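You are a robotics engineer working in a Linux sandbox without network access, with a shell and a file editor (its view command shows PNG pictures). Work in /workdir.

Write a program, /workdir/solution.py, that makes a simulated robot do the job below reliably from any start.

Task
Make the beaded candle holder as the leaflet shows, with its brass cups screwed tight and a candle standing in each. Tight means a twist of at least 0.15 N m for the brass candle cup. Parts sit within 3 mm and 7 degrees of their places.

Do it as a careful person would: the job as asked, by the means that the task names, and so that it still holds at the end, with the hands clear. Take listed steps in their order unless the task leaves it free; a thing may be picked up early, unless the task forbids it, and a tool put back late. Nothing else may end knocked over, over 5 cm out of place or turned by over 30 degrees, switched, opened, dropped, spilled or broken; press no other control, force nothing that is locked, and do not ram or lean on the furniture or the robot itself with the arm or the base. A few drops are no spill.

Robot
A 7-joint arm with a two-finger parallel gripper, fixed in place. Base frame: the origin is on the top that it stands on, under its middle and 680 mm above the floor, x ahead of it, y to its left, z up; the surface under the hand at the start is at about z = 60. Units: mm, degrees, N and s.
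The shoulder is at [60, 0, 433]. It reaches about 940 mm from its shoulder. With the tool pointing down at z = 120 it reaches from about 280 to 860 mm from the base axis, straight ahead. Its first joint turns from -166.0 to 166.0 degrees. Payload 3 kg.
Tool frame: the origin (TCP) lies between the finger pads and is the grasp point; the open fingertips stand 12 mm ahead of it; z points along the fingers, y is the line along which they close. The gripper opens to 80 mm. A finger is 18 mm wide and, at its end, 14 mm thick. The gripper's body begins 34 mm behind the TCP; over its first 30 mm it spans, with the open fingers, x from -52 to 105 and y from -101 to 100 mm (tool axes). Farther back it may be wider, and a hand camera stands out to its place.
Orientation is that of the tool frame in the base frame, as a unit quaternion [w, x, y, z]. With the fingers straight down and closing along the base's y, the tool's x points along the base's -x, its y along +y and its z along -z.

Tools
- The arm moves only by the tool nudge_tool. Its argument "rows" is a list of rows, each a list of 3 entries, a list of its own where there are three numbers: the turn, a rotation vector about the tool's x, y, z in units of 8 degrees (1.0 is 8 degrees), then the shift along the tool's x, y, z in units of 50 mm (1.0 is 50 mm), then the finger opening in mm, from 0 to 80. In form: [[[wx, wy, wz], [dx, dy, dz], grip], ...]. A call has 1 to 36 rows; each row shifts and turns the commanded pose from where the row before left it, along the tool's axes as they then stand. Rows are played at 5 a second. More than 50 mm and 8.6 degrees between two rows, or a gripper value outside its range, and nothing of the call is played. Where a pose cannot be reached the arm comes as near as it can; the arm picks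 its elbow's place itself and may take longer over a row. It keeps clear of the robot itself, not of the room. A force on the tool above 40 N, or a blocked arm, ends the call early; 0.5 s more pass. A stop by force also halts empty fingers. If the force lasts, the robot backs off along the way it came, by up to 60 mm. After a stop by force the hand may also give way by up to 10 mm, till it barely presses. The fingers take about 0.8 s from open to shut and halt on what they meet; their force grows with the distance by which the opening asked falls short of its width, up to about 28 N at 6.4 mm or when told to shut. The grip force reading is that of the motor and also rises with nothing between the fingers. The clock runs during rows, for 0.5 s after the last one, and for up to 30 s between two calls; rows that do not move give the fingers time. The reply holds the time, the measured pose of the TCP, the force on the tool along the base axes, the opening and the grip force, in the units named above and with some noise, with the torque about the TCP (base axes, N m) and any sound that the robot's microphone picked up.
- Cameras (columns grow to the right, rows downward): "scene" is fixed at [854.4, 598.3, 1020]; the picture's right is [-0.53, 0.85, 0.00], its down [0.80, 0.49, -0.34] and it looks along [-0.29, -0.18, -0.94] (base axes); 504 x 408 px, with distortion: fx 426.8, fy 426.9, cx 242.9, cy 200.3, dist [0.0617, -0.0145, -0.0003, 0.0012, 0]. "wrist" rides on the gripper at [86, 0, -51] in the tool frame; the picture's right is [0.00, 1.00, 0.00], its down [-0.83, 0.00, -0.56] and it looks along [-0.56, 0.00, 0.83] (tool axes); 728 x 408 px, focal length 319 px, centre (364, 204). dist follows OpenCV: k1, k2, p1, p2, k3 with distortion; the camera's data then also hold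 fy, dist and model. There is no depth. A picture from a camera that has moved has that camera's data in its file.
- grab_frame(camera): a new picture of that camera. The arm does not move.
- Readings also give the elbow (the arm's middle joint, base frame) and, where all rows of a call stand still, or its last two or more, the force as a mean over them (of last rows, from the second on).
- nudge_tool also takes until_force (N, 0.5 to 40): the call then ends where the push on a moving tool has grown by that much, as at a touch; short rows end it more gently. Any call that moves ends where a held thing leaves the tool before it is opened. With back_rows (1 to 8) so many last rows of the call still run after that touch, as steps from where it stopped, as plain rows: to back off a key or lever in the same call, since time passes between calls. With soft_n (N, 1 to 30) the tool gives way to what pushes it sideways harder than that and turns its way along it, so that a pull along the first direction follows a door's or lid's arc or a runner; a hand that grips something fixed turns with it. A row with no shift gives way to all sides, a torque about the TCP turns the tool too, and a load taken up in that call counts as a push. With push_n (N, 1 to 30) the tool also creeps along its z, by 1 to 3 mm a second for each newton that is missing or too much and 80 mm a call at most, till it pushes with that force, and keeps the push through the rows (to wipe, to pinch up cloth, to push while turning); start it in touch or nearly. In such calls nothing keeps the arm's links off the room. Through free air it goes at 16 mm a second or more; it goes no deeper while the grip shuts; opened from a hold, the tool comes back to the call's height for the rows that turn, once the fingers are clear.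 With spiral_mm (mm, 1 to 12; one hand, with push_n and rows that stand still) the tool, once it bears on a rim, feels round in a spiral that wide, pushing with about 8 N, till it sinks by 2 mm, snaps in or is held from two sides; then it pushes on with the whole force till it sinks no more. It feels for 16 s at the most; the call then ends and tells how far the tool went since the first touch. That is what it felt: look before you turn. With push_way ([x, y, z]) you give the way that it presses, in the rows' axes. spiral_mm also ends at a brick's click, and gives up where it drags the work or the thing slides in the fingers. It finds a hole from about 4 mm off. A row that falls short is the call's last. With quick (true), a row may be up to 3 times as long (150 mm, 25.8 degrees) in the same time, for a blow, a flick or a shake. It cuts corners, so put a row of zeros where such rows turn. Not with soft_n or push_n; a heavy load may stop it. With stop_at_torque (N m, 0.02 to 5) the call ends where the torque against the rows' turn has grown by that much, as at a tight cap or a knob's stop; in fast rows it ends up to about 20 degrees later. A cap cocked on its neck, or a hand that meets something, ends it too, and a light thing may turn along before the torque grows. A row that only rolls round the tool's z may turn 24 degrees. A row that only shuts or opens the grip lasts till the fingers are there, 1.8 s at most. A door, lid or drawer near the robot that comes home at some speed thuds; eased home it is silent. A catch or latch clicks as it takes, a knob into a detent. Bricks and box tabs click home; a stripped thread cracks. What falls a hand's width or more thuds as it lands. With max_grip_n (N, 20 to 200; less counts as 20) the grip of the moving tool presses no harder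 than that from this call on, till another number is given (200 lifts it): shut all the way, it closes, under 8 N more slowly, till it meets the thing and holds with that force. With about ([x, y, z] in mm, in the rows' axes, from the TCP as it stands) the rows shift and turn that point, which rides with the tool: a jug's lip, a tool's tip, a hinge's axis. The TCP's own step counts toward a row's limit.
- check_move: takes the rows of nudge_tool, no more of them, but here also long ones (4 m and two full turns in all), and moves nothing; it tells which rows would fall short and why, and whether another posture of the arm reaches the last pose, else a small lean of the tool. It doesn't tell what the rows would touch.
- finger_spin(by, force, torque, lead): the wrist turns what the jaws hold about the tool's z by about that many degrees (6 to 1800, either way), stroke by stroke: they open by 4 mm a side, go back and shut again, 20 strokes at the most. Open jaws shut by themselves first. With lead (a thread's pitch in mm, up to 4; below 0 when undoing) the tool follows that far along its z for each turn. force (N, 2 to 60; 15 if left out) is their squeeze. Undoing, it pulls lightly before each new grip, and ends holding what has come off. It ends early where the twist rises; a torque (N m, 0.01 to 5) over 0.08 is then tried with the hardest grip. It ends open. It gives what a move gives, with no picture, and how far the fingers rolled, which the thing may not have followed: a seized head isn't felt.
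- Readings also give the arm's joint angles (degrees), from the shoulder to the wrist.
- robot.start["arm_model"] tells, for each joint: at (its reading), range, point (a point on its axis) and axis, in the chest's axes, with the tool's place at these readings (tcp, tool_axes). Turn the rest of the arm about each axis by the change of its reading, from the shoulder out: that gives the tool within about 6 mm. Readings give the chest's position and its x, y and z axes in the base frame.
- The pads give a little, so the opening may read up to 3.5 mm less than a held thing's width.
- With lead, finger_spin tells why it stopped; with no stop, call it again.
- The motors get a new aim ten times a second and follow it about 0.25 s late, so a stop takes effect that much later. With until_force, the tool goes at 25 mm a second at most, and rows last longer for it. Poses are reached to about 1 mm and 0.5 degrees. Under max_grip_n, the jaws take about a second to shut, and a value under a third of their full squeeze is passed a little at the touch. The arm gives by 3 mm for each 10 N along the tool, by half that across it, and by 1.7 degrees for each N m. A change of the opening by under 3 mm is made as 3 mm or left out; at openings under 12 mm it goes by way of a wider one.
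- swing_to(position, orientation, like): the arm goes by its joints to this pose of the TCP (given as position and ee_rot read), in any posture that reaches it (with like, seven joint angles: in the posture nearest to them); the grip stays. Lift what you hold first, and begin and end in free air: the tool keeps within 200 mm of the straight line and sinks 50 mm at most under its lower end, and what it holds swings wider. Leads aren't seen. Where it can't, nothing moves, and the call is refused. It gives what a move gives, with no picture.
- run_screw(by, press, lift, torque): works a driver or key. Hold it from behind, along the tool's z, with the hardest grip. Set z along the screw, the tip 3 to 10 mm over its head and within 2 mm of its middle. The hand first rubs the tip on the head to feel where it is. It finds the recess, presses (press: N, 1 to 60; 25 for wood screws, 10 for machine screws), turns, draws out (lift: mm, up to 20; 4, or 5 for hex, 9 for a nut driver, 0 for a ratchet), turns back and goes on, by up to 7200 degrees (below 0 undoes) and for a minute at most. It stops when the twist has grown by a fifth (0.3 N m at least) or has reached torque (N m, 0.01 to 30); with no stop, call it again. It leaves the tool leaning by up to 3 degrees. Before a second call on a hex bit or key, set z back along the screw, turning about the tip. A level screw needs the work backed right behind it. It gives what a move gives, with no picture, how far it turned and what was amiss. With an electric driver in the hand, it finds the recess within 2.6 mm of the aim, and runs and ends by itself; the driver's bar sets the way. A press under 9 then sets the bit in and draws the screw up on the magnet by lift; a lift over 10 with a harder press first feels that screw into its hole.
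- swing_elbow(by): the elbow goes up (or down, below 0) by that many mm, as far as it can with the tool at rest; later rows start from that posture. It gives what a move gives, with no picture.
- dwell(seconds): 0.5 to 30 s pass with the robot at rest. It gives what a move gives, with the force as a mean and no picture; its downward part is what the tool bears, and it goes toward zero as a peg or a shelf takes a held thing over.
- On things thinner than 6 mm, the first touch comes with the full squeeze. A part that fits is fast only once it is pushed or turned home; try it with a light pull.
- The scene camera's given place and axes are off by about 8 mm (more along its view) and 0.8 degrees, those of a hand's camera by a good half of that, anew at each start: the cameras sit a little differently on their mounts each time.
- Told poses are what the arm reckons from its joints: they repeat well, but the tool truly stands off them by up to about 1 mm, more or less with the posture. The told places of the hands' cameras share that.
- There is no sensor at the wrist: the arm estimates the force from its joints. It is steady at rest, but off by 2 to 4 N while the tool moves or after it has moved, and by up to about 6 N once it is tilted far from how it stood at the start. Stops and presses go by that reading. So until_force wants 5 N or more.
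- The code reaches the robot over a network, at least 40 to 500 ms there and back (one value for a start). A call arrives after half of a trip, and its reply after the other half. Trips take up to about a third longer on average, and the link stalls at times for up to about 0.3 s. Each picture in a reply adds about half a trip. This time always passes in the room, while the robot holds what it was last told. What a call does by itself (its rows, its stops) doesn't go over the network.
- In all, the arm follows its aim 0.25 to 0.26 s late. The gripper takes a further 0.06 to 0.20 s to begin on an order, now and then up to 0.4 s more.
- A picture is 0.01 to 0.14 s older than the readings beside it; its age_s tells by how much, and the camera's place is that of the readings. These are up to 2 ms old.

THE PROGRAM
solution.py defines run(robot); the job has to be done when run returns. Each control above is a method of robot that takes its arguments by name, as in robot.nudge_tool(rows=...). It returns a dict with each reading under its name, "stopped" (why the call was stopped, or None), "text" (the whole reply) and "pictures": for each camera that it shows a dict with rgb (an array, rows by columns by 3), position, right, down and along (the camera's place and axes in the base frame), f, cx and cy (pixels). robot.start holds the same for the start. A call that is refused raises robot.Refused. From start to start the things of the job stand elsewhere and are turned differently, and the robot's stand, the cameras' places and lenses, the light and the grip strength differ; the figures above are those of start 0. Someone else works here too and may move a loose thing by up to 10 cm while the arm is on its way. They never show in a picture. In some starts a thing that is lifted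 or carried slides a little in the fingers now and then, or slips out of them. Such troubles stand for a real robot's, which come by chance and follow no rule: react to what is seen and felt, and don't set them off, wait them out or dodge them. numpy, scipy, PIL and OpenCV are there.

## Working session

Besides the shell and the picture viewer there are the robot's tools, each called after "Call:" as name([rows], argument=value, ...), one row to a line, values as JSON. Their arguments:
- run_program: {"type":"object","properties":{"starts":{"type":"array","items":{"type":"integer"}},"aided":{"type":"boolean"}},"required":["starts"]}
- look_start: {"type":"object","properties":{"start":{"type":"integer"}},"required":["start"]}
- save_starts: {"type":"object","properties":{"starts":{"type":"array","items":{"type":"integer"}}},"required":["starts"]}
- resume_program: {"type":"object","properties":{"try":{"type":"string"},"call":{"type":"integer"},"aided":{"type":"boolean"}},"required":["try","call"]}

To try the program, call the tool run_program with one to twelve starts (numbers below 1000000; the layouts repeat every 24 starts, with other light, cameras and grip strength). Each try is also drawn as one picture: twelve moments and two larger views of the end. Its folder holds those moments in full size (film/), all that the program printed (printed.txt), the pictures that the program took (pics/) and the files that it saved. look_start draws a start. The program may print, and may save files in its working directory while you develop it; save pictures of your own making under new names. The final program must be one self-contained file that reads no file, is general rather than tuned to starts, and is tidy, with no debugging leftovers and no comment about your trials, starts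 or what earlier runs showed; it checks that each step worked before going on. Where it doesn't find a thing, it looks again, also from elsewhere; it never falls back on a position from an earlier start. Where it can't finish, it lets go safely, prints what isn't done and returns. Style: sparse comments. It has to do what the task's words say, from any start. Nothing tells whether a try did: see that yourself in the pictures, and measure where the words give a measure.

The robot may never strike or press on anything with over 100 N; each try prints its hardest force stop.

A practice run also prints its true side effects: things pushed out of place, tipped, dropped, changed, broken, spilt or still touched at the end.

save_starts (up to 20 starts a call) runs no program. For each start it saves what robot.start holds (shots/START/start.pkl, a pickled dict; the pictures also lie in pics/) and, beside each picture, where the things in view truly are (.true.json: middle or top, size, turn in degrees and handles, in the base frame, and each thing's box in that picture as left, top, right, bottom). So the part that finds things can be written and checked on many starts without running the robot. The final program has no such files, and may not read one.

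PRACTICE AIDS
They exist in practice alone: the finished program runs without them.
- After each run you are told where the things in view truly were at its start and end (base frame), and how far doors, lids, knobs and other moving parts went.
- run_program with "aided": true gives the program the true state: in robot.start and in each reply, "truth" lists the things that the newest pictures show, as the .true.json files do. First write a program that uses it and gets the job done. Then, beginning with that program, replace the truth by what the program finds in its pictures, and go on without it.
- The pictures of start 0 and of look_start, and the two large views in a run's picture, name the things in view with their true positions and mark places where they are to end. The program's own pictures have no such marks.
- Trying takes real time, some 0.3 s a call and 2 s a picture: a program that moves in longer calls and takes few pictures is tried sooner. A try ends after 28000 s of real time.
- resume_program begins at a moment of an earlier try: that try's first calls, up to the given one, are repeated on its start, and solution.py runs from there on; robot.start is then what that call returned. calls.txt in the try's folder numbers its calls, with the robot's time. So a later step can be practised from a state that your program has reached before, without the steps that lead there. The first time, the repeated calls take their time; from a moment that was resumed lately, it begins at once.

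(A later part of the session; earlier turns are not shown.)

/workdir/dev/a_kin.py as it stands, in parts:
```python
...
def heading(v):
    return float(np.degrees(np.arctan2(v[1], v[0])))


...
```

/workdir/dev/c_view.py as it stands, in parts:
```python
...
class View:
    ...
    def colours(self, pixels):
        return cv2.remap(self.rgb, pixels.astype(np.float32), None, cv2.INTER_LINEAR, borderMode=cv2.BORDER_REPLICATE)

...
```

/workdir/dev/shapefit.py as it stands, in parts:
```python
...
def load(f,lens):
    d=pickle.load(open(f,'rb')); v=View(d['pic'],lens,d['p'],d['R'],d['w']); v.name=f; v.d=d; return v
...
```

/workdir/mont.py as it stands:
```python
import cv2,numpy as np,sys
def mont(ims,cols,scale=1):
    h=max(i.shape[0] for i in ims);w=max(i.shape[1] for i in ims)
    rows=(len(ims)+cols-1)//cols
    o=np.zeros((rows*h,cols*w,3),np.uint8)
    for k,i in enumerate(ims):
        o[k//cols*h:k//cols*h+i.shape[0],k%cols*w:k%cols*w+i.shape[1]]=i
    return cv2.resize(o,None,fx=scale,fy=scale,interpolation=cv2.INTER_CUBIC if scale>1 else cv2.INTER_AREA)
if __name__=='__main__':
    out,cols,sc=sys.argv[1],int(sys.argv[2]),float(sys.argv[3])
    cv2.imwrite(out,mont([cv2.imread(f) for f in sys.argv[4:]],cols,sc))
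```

```bash
cd /workdir; cat > dev/col2.py <<'E'
import pickle,numpy as np,cv2
np.set_printoptions(precision=2,suppress=True,linewidth=200)
D=pickle.load(open('dev/colours.pkl','rb'))
col=dict(teal=(200,200,0),pink=(180,105,255),wooden=(140,180,210),yellow=(0,215,255),green=(0,128,0),purple=(128,0,128),orange=(0,69,255),brass=(0,128,128),beeswax=(0,255,0),terrazzo=(128,128,128),board=(19,69,139),table=(0,0,255))
im=np.full((700,2000,3),255,np.uint8)
for n,c in col.items():
    x=np.concatenate([d[n]/d['white'] for d in D.values() if n in d]); x=x[np.random.randint(len(x),size=2500)]; l=np.log(x); a=l[:,0]-l[:,1]; b=l[:,1]-l[:,2]; y=l.mean(1)
    med=np.array([np.median(np.log(d[n]/d['white'])@np.array([[1,0,1/3],[-1,1,1/3],[0,-1,1/3]]),0) for d in D.values() if n in d])
    print('%-9s'%n,'a',np.percentile(a,[5,25,50,75,95]),'b',np.percentile(b,[5,25,50,75,95]),'y',np.percentile(y,[5,50,95]),'start sd',med.std(0))
    for A,B,Y in zip(a,b,y):
        cv2.circle(im,(int(480+A*420),int(520-B*380)),1,c,-1); cv2.circle(im,(int(1850+Y*600),int(520-B*380)),1,c,-1)
cv2.imwrite('v/t.png',im)
for s,d in D.items(): print(s,d['white'],np.median(d['table'],0)/d['white'],np.median(d['board'],0)/d['white'])
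E
python3 dev/col2.py
```

```text
teal      a [-0.75 -0.68 -0.62 -0.55 -0.35] b [-0.06 -0.05 -0.04 -0.    0.1 ] y [-1.81 -0.84 -0.48] start sd [0.02 0.01 0.12]
pink      a [0.3  0.33 0.35 0.39 0.5 ] b [-0.17 -0.16 -0.15 -0.14 -0.08] y [-1.2  -0.26 -0.09] start sd [0.02 0.   0.07]
wooden    a [0.13 0.15 0.16 0.2  0.27] b [0.17 0.21 0.24 0.28 0.36] y [-1.32 -0.48 -0.19] start sd [0.01 0.01 0.05]
yellow    a [0.11 0.12 0.13 0.17 0.23] b [0.58 0.7  0.79 0.89 1.07] y [-1.38 -0.56 -0.28] start sd [0.01 0.02 0.12]
green     a [-0.41 -0.39 -0.36 -0.32 -0.26] b [0.32 0.4  0.43 0.46 0.51] y [-1.43 -0.78 -0.55] start sd [0.01 0.01 0.05]
purple    a [0.2  0.23 0.26 0.31 0.39] b [-0.6  -0.56 -0.52 -0.48 -0.37] y [-1.78 -0.86 -0.47] start sd [0.02 0.01 0.16]
orange    a [0.41 0.45 0.48 0.53 0.59] b [0.43 0.55 0.62 0.7  0.84] y [-1.47 -0.7  -0.47] start sd [0.01 0.01 0.04]
brass     a [0.1  0.26 0.37 0.44 0.58] b [0.49 0.77 1.05 1.29 1.61] y [-2.29 -1.4  -0.29] start sd [0.02 0.05 0.08]
beeswax   a [0.07 0.11 0.13 0.15 0.19] b [0.28 0.33 0.36 0.38 0.42] y [-0.96 -0.55 -0.14] start sd [0.01 0.01 0.05]
terrazzo  a [-0.03 -0.01 -0.    0.    0.03] b [-0.02 -0.01 -0.01  0.    0.01] y [-0.3  -0.01  0.09] start sd [0.01 0.   0.04]
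board     a [0.17 0.2  0.23 0.25 0.34] b [0.11 0.15 0.18 0.23 0.37] y [-1.77 -0.96 -0.71] start sd [0.01 0.01 0.06]
table     a [0.1  0.15 0.16 0.17 0.19] b [0.12 0.21 0.25 0.28 0.31] y [-0.64 -0.36 -0.14] start sd [0.01 0.01 0.05]
0 [206.71 194.16 175.81] [0.89 0.77 0.6 ] [0.5  0.41 0.34]
1 [245.15 232.15 228.49] [0.82 0.7  0.55] [0.45 0.36 0.31]
2 [213.45 204.86 187.49] [0.89 0.76 0.6 ] [0.51 0.41 0.35]
3 [235.44 219.43 198.38] [0.8  0.68 0.52] [0.46 0.37 0.31]
7 [224.96 217.2  197.53] [0.88 0.75 0.6 ] [0.49 0.39 0.33]
9 [250.03 236.04 213.83] [0.86 0.72 0.56] [0.49 0.39 0.32]
10 [241.25 230.86 213.45] [0.81 0.69 0.53] [0.45 0.36 0.29]
12 [260.12 239.9  212.31] [0.87 0.73 0.58] [0.49 0.38 0.32]
13 [227.58 220.85 207.53] [0.86 0.74 0.59] [0.48 0.39 0.33]
19 [238.45 227.25 205.17] [0.87 0.74 0.58] [0.48 0.38 0.32]
20 [245.73 228.25 204.51] [0.78 0.66 0.51] [0.43 0.34 0.29]
22 [251.49 241.91 217.87] [0.89 0.76 0.6 ] [0.5  0.4  0.34]
15 [225.74 213.03 195.27] [0.82 0.69 0.53] [0.44 0.35 0.28]
```

View /workdir/v/t.png

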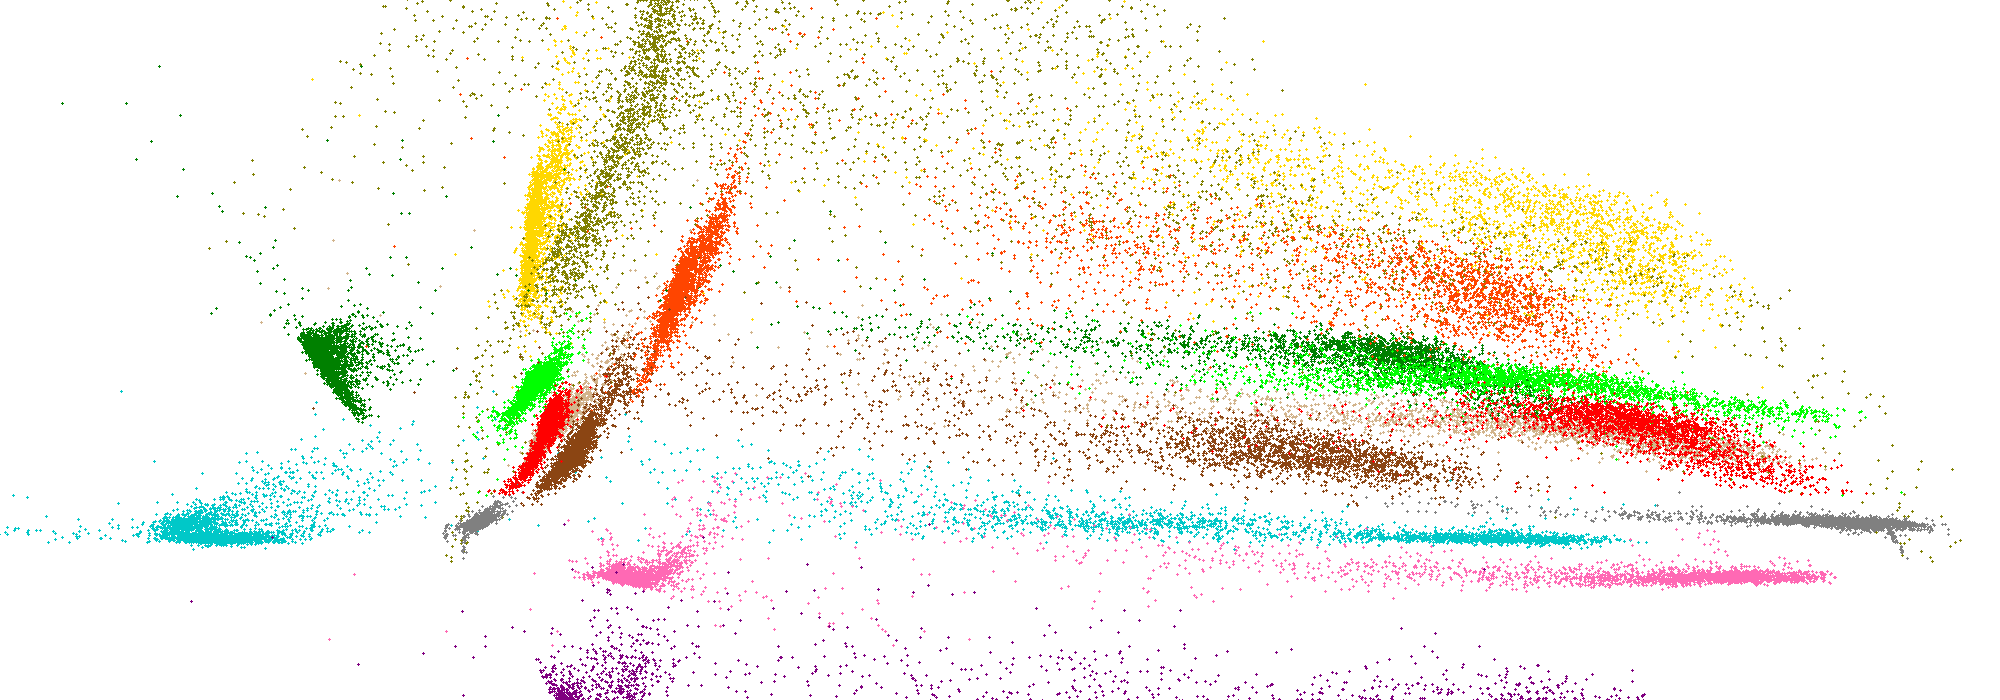

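```bash
cd /workdir; python3 mont.py v/m.png 3 0.9 runs/016_start2/top{0,1,2,3}.png runs/016_start2/board{0,1}.png runs/016_start9/top{0,1,2,3}.png runs/016_start9/board{0,1}.png
```

```text
(no output)
```

View /workdir/v/m.png

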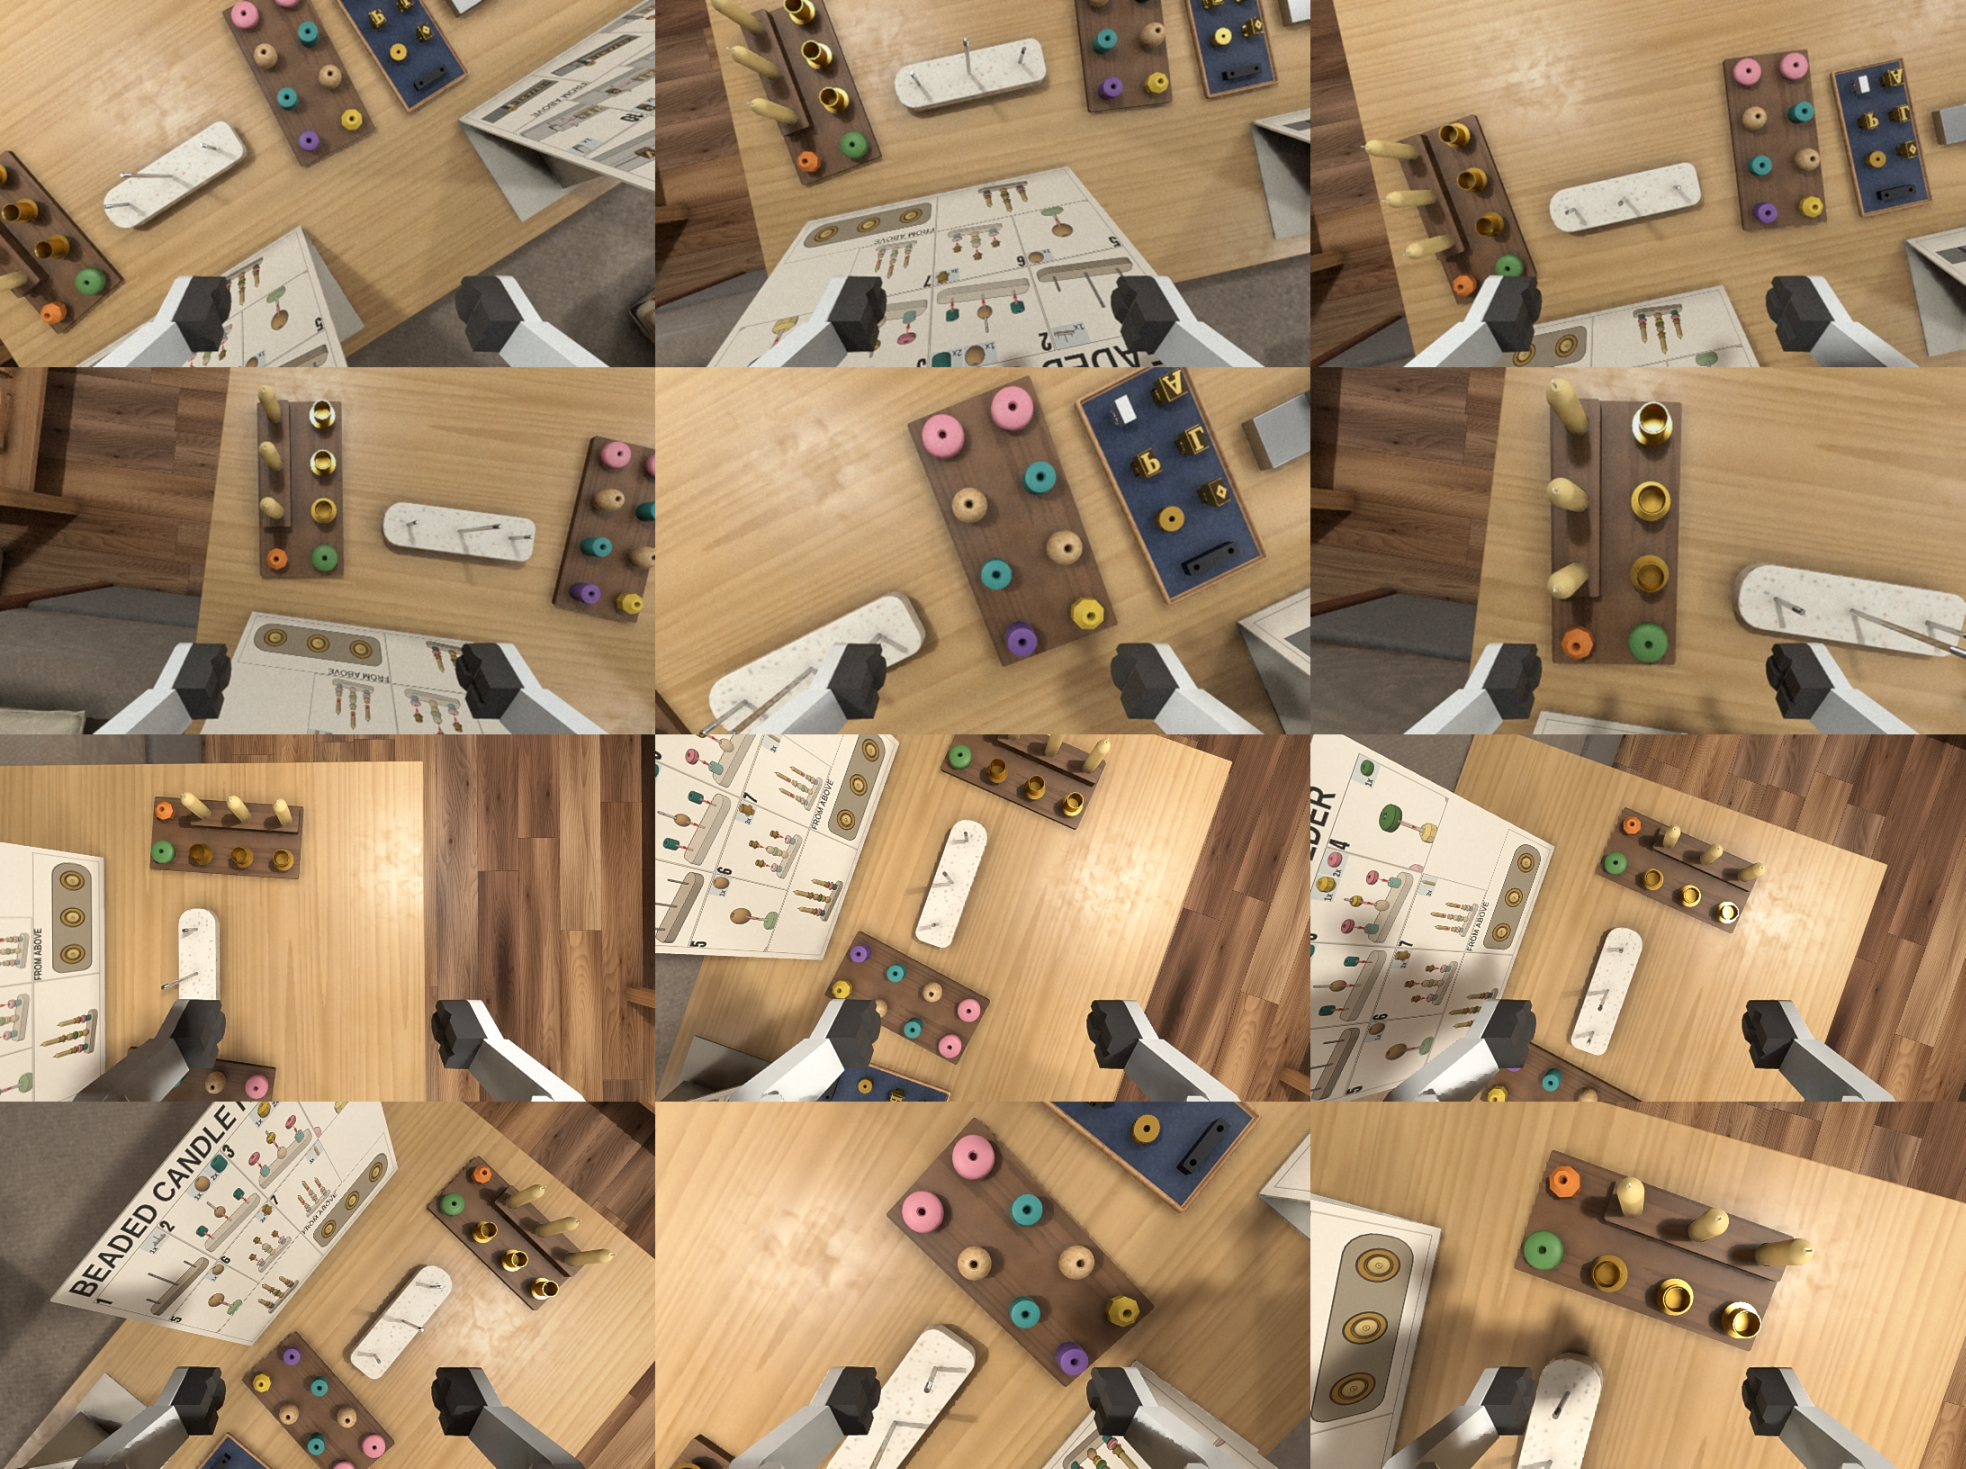

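```bash
cd /workdir; ls shots/0 shots/0/pics; python3 mont.py v/m.png 6 0.66 $(for s in $(seq 0 23); do ls shots/$s/pics/*scene.png; done); python3 - <<'E'
import pickle,numpy as np
for s in (0,1,12):
    for t in pickle.load(open(f'runs/016_start{s}/truth.pkl','rb')):
        if 'bead' not in t['name'] or 'board' in t['name']:
            if s==0 or ('cup' not in t['name'] and 'wax' not in t['name']): print(s,{k:v for k,v in t.items() if k!='box'})
E
```

```text
shots/0:
pics
start.pkl

shots/0/pics:
000_scene.json
000_scene.png
000_scene.true.json
000_wrist.json
000_wrist.png
000_wrist.true.json
0 {'name': 'beeswax candle', 'centre': [442.0, 664.0, 111.0], 'size': [22.0, 22.0, 86.0], 'yaw': 150.0, 'tilt': 0, 'foot_top_z': [68.0, 154.0]}
0 {'name': 'beeswax candle', 'centre': [406.0, 602.0, 111.0], 'size': [22.0, 22.0, 86.0], 'yaw': 150.0, 'tilt': 0, 'foot_top_z': [68.0, 154.0]}
0 {'name': 'beeswax candle', 'centre': [369.0, 540.0, 111.0], 'size': [22.0, 22.0, 86.0], 'yaw': 150.0, 'tilt': 0, 'foot_top_z': [68.0, 154.0]}
0 {'name': 'brass candle cup', 'centre': [504.0, 628.0, 85.0], 'size': [38.0, 38.0, 33.0], 'yaw': 60.0, 'tilt': 0, 'foot_top_z': [68.0, 101.0]}
0 {'name': 'brass candle cup', 'centre': [468.0, 566.0, 85.0], 'size': [38.0, 38.0, 33.0], 'yaw': 60.0, 'tilt': 0, 'foot_top_z': [68.0, 101.0]}
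0 {'name': 'brass candle cup', 'centre': [432.0, 504.0, 85.0], 'size': [38.0, 38.0, 33.0], 'yaw': 60.0, 'tilt': 0, 'foot_top_z': [68.0, 101.0]}
0 {'name': 'candle holder leaflet', 'centre': [398.0, 163.0, 193.0], 'size': [420.0, 193.0, 265.0], 'yaw': 135.0, 'tilt': 0, 'foot_top_z': [60.0, 325.0]}
0 {'name': 'terrazzo candle base', 'centre': [583.0, 364.0, 124.0], 'size': [230.0, 66.0, 128.0], 'yaw': 135.0, 'tilt': 0, 'foot_top_z': [60.0, 188.0]}
0 {'name': 'candle board', 'centre': [419.0, 553.0, 72.0], 'size': [132.0, 272.0, 24.0], 'yaw': 150.0, 'tilt': 0, 'foot_top_z': [60.0, 84.0]}
0 {'name': 'bead board', 'centre': [756.0, 235.0, 67.0], 'size': [132.0, 272.0, 14.0], 'yaw': 138.0, 'tilt': 0, 'foot_top_z': [60.0, 74.0]}
1 {'name': 'terrazzo candle base', 'centre': [545.0, 230.0, 64.0], 'size': [230.0, 66.0, 128.0], 'yaw': 0.0, 'tilt': 0, 'foot_top_z': [0.0, 128.0]}
1 {'name': 'candle holder leaflet', 'centre': [545.0, 505.0, 133.0], 'size': [420.0, 193.0, 265.0], 'yaw': 0.0, 'tilt': 0, 'foot_top_z': [0.0, 265.0]}
1 {'name': 'candle board', 'centre': [785.0, 235.0, 12.0], 'size': [132.0, 272.0, 24.0], 'yaw': 19.0, 'tilt': 0, 'foot_top_z': [0.0, 24.0]}
1 {'name': 'bead board', 'centre': [292.0, 166.0, 7.0], 'size': [132.0, 272.0, 14.0], 'yaw': -7.0, 'tilt': 0, 'foot_top_z': [0.0, 14.0]}
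12 {'name': 'candle holder leaflet', 'centre': [410.0, -158.0, 193.0], 'size': [420.0, 193.0, 265.0], 'yaw': 89.0, 'tilt': 0, 'foot_top_z': [60.0, 325.0]}
12 {'name': 'terrazzo candle base', 'centre': [670.0, -155.0, 124.0], 'size': [230.0, 66.0, 128.0], 'yaw': 90.0, 'tilt': 0, 'foot_top_z': [60.0, 188.0]}
12 {'name': 'bead board', 'centre': [689.0, -380.0, 67.0], 'size': [132.0, 272.0, 14.0], 'yaw': 94.0, 'tilt': 0, 'foot_top_z': [60.0, 74.0]}
12 {'name': 'candle board', 'centre': [673.0, 58.0, 72.0], 'size': [132.0, 272.0, 24.0], 'yaw': 97.0, 'tilt': 0, 'foot_top_z': [60.0, 84.0]}
```

View /workdir/v/m.png

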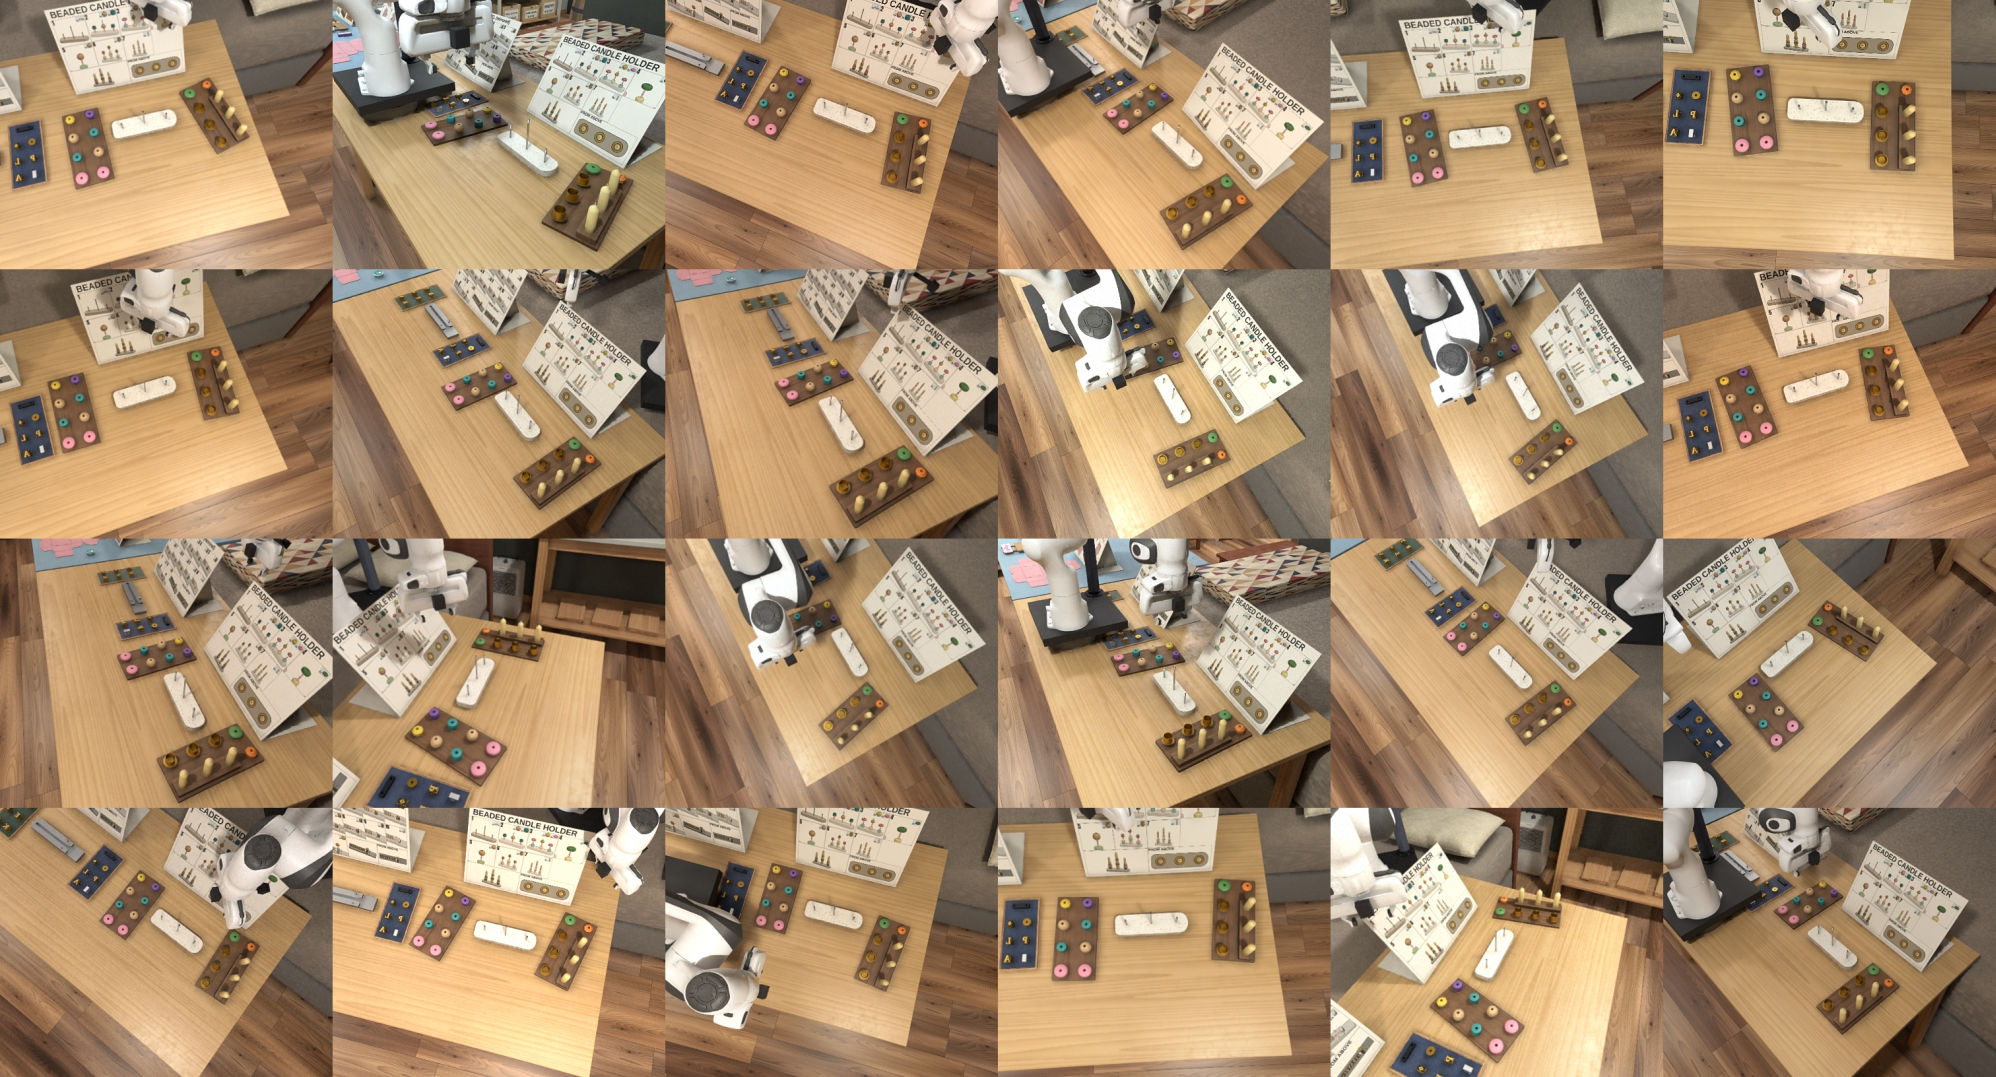

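```bash
cd /workdir; cat dev/e3.py | head -60; echo ------; cat dev/e6.py; echo -----; head -c 5000 runs/015_start15/printed.txt; python3 - <<'E'
import pickle,numpy as np
np.set_printoptions(precision=2,suppress=True,linewidth=200)
D=pickle.load(open('dev/colours.pkl','rb'))
x=np.concatenate([d['candle']/d['white'] for d in D.values() if 'candle' in d]); l=np.log(x); a=l[:,0]-l[:,1]; b=l[:,1]-l[:,2]; y=l.mean(1)
print(np.percentile(a,[5,25,50,75,95]),np.percentile(b,[5,25,50,75,95]),np.percentile(y,[5,25,50,75,95]))
exec(open('dev/a_kin.py').read())
W,P=pickle.load(open('dev/W.pkl','rb'))
for s in (0,9):
    bs=W[s][2]
    for k,n,p,r in bs:
        if k=='board':
            print(n,heading(r[:,0]),[(k2,(r.T@(p2-p)).round(1).tolist()) for k2,n2,p2,r2 in bs if k2!='board' and np.linalg.norm(p2-p)<120])
E
```

```text
def run(robot):
    a=Arm(robot); a.grip=42
    a.take(robot.finger_spin(by=600,lead=1,torque=0.22)); a.say('spin'); a.sync(); a.snap('s'); a.near(a.p,'cup'); a.near(a.p,'base')
    a.go([466.5,229.6,97.3],yaw=60,tilt=0); a.hold(0,n=3); a.snap('s'); a.near(a.p,'cup')
    def tw(d,n=1,**k):
        o=a.take(robot.nudge_tool(rows=[[[0,0,d/8],[0,0,d/360/50],0]]*n+[[[0,0,0],[0,0,0],0]]*2,**k))
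        print('yaw %.1f'%yaw_tilt(a.R)[0],a.p,'F',o['contact_force'],'T',o['torque'],o['stopped'] or '',o.get('sound',''))
    for i in range(6): tw(15)
    a.snap('s'); a.near(a.p,'cup'); a.near(a.p,'base')
    for i in range(20):
        tw(4)
        if i%2: a.snap('s'); a.near(a.p,'cup'); a.near(a.p,'base')
------
def run(robot):
    a=Arm(robot); H=260; a.grip=42
    def pick(n,k,x,y,z,w,yaw,tilt=0):
        a.go([a.p[0],a.p[1],max(H,a.p[2])]); a.grip=w+16; a.go(a.cp); a.swing([x-20,y,H-60],yaw,tilt); a.go([x,y,z+55],yaw,tilt); a.snap(n+'_pre')
        a.go([x,y,z],step=10,until_force=8,tag='down'); a.hold(0,max_grip_n=200 if n!='k1' else 20); a.snap(n+'_shut')
        assert a.w>w-4
        a.go([x,y,z+30],step=10,tag='lift'); a.go([x-40,y,H-30],yaw,tilt); a.snap(n+'_held'); a.near(a.p,'beeswax')
    for n,(x,y),(X,Y,top),yaw,tilt,off in [('k1',(815,115),(466.2,229.3,96),0,0,0),('k2',(808,187),(622.3,229.5,96),130,0,1.5),('k3',(801,259),(544.2,229.3,154),130,-20,0)]:
        pick(n,'beeswax',x,y,68,22,186,tilt)
        a.swing([X+off,Y,H],yaw,tilt); a.go([X+off,Y,top+60+14],tag='hover'); a.snap(n+'_hover'); a.near(a.p,'beeswax')
        a.go([X+off,Y,top+60-26],step=2,until_force=6,tag='seat'); a.snap(n+'_seat'); a.near(a.p,'beeswax'); a.near(a.p,'base')
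        a.go([X+off,Y,top+60-26],step=1,until_force=12,tag='seat'); a.snap(n+'_seat2'); a.near(a.p,'beeswax'); a.near(a.p,'base')
        a.hold(40); a.go([X,Y,top+110]); a.snap(n+'_done'); a.near(a.p,'beeswax')
    a.swing([560,120,300],90); a.snap('end1'); a.swing([545,100,200],90,20); a.snap('end2'); a.snap('end3','scene')
-----
swing dq [-0.53 -0.12  0.57  0.25 -0.38 -0.23  0.  ] err [-0.2 -0.5 -0.2] dt 4.4 maxdq 148 None
down p [814.9 114.7  67.8] e [-0.1 -0.3 -0.2] r [ 0.1  0.1 -0.1] F [-1.0, 0.5, 0.5] Tz 0.13 w 37.8  clk 619.4 
grip p [814.8 114.8  67.6] e [-0.2 -0.2 -0.4] r [ 0.1  0.1 -0.1] F [-1.1, 0.5, 0.4] Tz 0.14 w 22.1  clk 621.1 {'mean force': [-1.08, 0.49, 0.43]}
lift p [814.8 115.1  97.9] e [-0.2  0.1 -0.1] r [ 0.1  0.  -0.1] F [-0.6, 0.4, -1.2] Tz 0.06 w 22.1  clk 622.8 
      truth ['beeswax candle', [776.0, 115.0, 214.0], 6.0, 0, [170.0, 257.0]]
swing dq [ 2.35 -0.   -2.26 -0.08  0.08  0.36  0.  ] err [-0.6  0.1  0.2] dt 6.0 maxdq 205 None
hover p [466.5 229.2 170.2] e [ 0.3 -0.1  0.2] r [ 0.   0.  -0.1] F [-1.4, -2.1, -0.5] Tz 0.06 w 22.1  clk 631.4 
      truth ['beeswax candle', [466.0, 229.0, 153.0], 180.0, 0, [110.0, 197.0]]
seat p [466.4 229.2 136.1] e [ 0.2 -0.1  6.1] r [0.1 0.  0. ] F [-0.6, -0.9, -2.0] Tz 0.27 w 22.1 stopped in row 20: the force on the tool changed by as much as was ask clk 636.4 
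      truth ['beeswax candle', [466.0, 229.0, 119.0], 180.0, 0, [76.0, 162.0]]
      truth ['terrazzo candle base', [544.0, 229.0, 64.0], 0.0, 0, [0.0, 128.0]]
seat p [466.4 229.3 136. ] e [0.2 0.  6. ] r [0.1 0.  0. ] F [-0.9, 0.6, -1.6] Tz 0.19 w 22.1 stopped in row 6: the force on the tool changed by as much as was aske clk 638.5 
      truth ['beeswax candle', [466.0, 229.0, 119.0], 180.0, 0, [76.0, 162.0]]
      truth ['terrazzo candle base', [544.0, 229.0, 64.0], 0.0, 0, [0.0, 128.0]]
grip p [466.4 229.2 136. ] e [ 0.  -0.1  0. ] r [0. 0. 0.] F [-0.8, 0.8, -1.9] Tz 0.2 w 40.0  clk 640.1 {'mean force': [-0.79, 0.75, -1.93]}
      truth ['beeswax candle', [466.0, 229.0, 119.0], 180.0, 0, [76.0, 162.0]]
swing dq [-1.52 -0.02  2.08  0.05 -1.95 -0.04  1.  ] err [ 0.3 -0.5  0. ] dt 5.5 maxdq 201 None
down p [808.  187.   68.4] e [0.  0.  0.4] r [0. 0. 0.] F [1.1, -0.3, -2.2] Tz 0.22 w 37.0  clk 653.9 
grip p [807.9 187.   68.1] e [-0.1  0.   0.1] r [0. 0. 0.] F [1.0, -0.2, -2.3] Tz 0.19 w 22.1  clk 655.1 {'mean force': [1.08, -0.33, -2.27]}
lift p [807.8 186.4  98. ] e [-0.2 -0.6  0. ] r [0. 0. 0.] F [0.9, 0.9, -0.9] Tz -0.04 w 22.1  clk 656.7 
      truth ['beeswax candle', [769.0, 187.0, 213.0], 6.0, 0, [170.0, 256.0]]
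swing dq [ 1.07  0.02 -1.11 -0.01  0.58 -0.11 -0.6 ] err [0.2 0.3 0. ] dt 2.6 maxdq 62 None
hover p [623.9 228.7 170.5] e [ 0.1 -0.8  0.5] r [ 0.2  0.1 -0.2] F [0.1, 0.4, -2.2] Tz 0.04 w 22.1  clk 662.2 
      truth ['beeswax candle', [624.0, 229.0, 153.0], -50.0, 0, [110.0, 196.0]]
seat p [623.6 229.5 155.1] e [-0.2  0.  25.1] r [ 0.   0.  -0.3] F [-0.7, 0.4, -0.3] Tz 0.19 w 22.1 stopped in row 10: the force on the tool changed by as much as was ask clk 665.2 
      truth ['beeswax candle', [624.0, 229.0, 138.0], -50.0, 0, [95.0, 181.0]]
      truth ['terrazzo candle base', [544.0, 229.0, 64.0], 0.0, 0, [0.0, 128.0]]
seat p [622.8 229.7 136.7] e [-1.   0.2  6.7] r [-0.  -0.1  0.1] F [-5.2, 0.7, 0.9] Tz 0.08 w 22.1 stopped in row 23: the force on the tool changed by as much as was ask clk 670.8 
      truth ['beeswax candle', [623.0, 229.0, 120.0], -50.0, 1, [76.0, 163.0]]
      truth ['terrazzo candle base', [544.0, 229.0, 64.0], 0.0, 0, [0.0, 128.0]]
grip p [623.2 229.3 136.5] e [ 0.4 -0.4 -0.2] r [-0.  -0.  -0.1] F [-1.3, 0.5, -0.3] Tz -0.04 w 40.0  clk 672.3 {'mean force': [-2.48, 0.53, 0.14]}
      truth ['beeswax candle', [622.0, 229.0, 119.0], -50.0, 0, [76.0, 162.0]]
swing dq [ 1.01 -0.06 -1.16  0.03  1.82  0.09 -1.  ] err [-0.4 -0.2  0.1] dt 2.0 maxdq 49 None
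down p [801.  259.   68.6] e [0.  0.  0.6] r [ 0.1 -0.2  0.3] F [-0.9, -0.2, -0.9] Tz 0.04 w 37.0  clk 682.7 
grip p [800.9 258.9  68.6] e [-0.1 -0.1  0.6] r [ 0.1 -0.2 -0.1] F [0.0, 0.1, -1.5] Tz 0.13 w 22.1  clk 683.9 {'mean force': [-0.23, 0.15, -1.35]}
lift p [801.1 258.8  98.2] e [ 0.1 -0.2  0.2] r [ 0.1 -0.2 -0.1] F [1.5, -0.8, -2.4] Tz 0.03 w 22.1  clk 685.5 
      truth ['beeswax candle', [761.0, 259.0, 213.0], 6.0, 0, [170.0, 256.0]]
swing dq [-0.25  0.01  0.36 -0.06 -0.27  0.21  0.1 ] err [-0.4 -0.2 -0.2] dt 3.1 maxdq 84 None
hover p [543.8 229.4 227.7] e [-0.4  0.1 -0.3] r [ 0.1  0.  -0.1] F [0.8, 0.8, -1.4] Tz 0.13 w 22.1  clk 691.0 
      truth ['beeswax candle', [544.0, 229.0, 210.0], -51.0, 0, [167.0, 253.0]]
seat p [543.9 229.8 195. ] e [-0.3  0.5  7. ] r [-0.   0.1 -0.2] F [-0.6, -0.7, -0.2] Tz 0.22 w 22.1 stopped in row 18: the force on the tool changed by as much as was ask clk 695.6 
      truth ['beeswax candle', [544.0, 229.0, 177.0], -51.0, 0, [134.0, 220.0]]
      truth ['terrazzo candle base', [544.0, 229.0, 64.0], 0.0, 0, [0.0, 128.0]]
seat p [544.  229.6 194.9] e [-0.2  0.3  6.9] r [-0.1 -0.  -0. ] F [-2.7, 0.9, -0.3] Tz 0.12 w 22.1 stopped in row 8: the force on the tool changed by as much as was aske clk 698.1 
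      truth ['beeswax candle', [544.0, 229.0, 177.0], -51.0, 0, [134.0, 220.0]]
      truth ['terrazzo candle base', [544.0, 229.0, 64.0], 0.0, 0, [0.0, 128.0]]
grip p [544.  229.6 194.9] e [0. 0. [-0.    0.01  0.02  0.06  0.15] [-0.    0.01  0.02  0.07  0.31] [-0.96 -0.53 -0.25 -0.07  0.02]
candle board 149.80364687100723 [('saucer', [-36.2, 108.0, 8.0]), ('candle', [35.8, -108.1, 8.0]), ('candle', [35.8, -36.2, 8.0]), ('candle', [35.7, 35.8, 8.0]), ('cup', [-36.4, -107.9, 8.0]), ('cup', [-36.4, -36.0, 8.0]), ('cup', [-35.9, 36.0, 8.0]), ('facet', [35.8, 108.0, 8.0])]
bead board 137.76126670657305 [('drum', [35.8, 35.9, 8.0]), ('saucer', [-36.0, -108.3, 8.0]), ('ball', [36.0, -36.3, 8.0]), ('facet', [-36.5, 108.0, 8.0]), ('ball', [-35.9, 35.8, 8.0]), ('drum', [-36.2, -36.1, 8.0]), ('saucer', [35.8, -108.3, 8.0]), ('drum', [35.8, 107.9, 8.0])]
candle board -4.559361959162211 [('saucer', [-36.1, 107.9, 8.0]), ('candle', [35.9, -108.0, 8.0]), ('candle', [36.0, -36.1, 8.0]), ('candle', [35.8, 35.7, 8.0]), ('cup', [-36.2, -107.8, 8.0]), ('cup', [-36.2, -36.1, 8.0]), ('cup', [-36.1, 36.3, 8.0]), ('facet', [35.7, 107.9, 8.0])]
bead board -8.600117034279416 [('drum', [36.0, 35.9, 8.0]), ('ball', [36.0, -36.2, 8.0]), ('facet', [-36.3, 107.1, 8.0]), ('ball', [-36.0, 35.8, 8.0]), ('saucer', [35.8, -108.1, 8.0]), ('saucer', [-36.1, -108.2, 8.0]), ('drum', [-36.2, -36.2, 8.0]), ('drum', [35.9, 107.9, 8.0])]
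```

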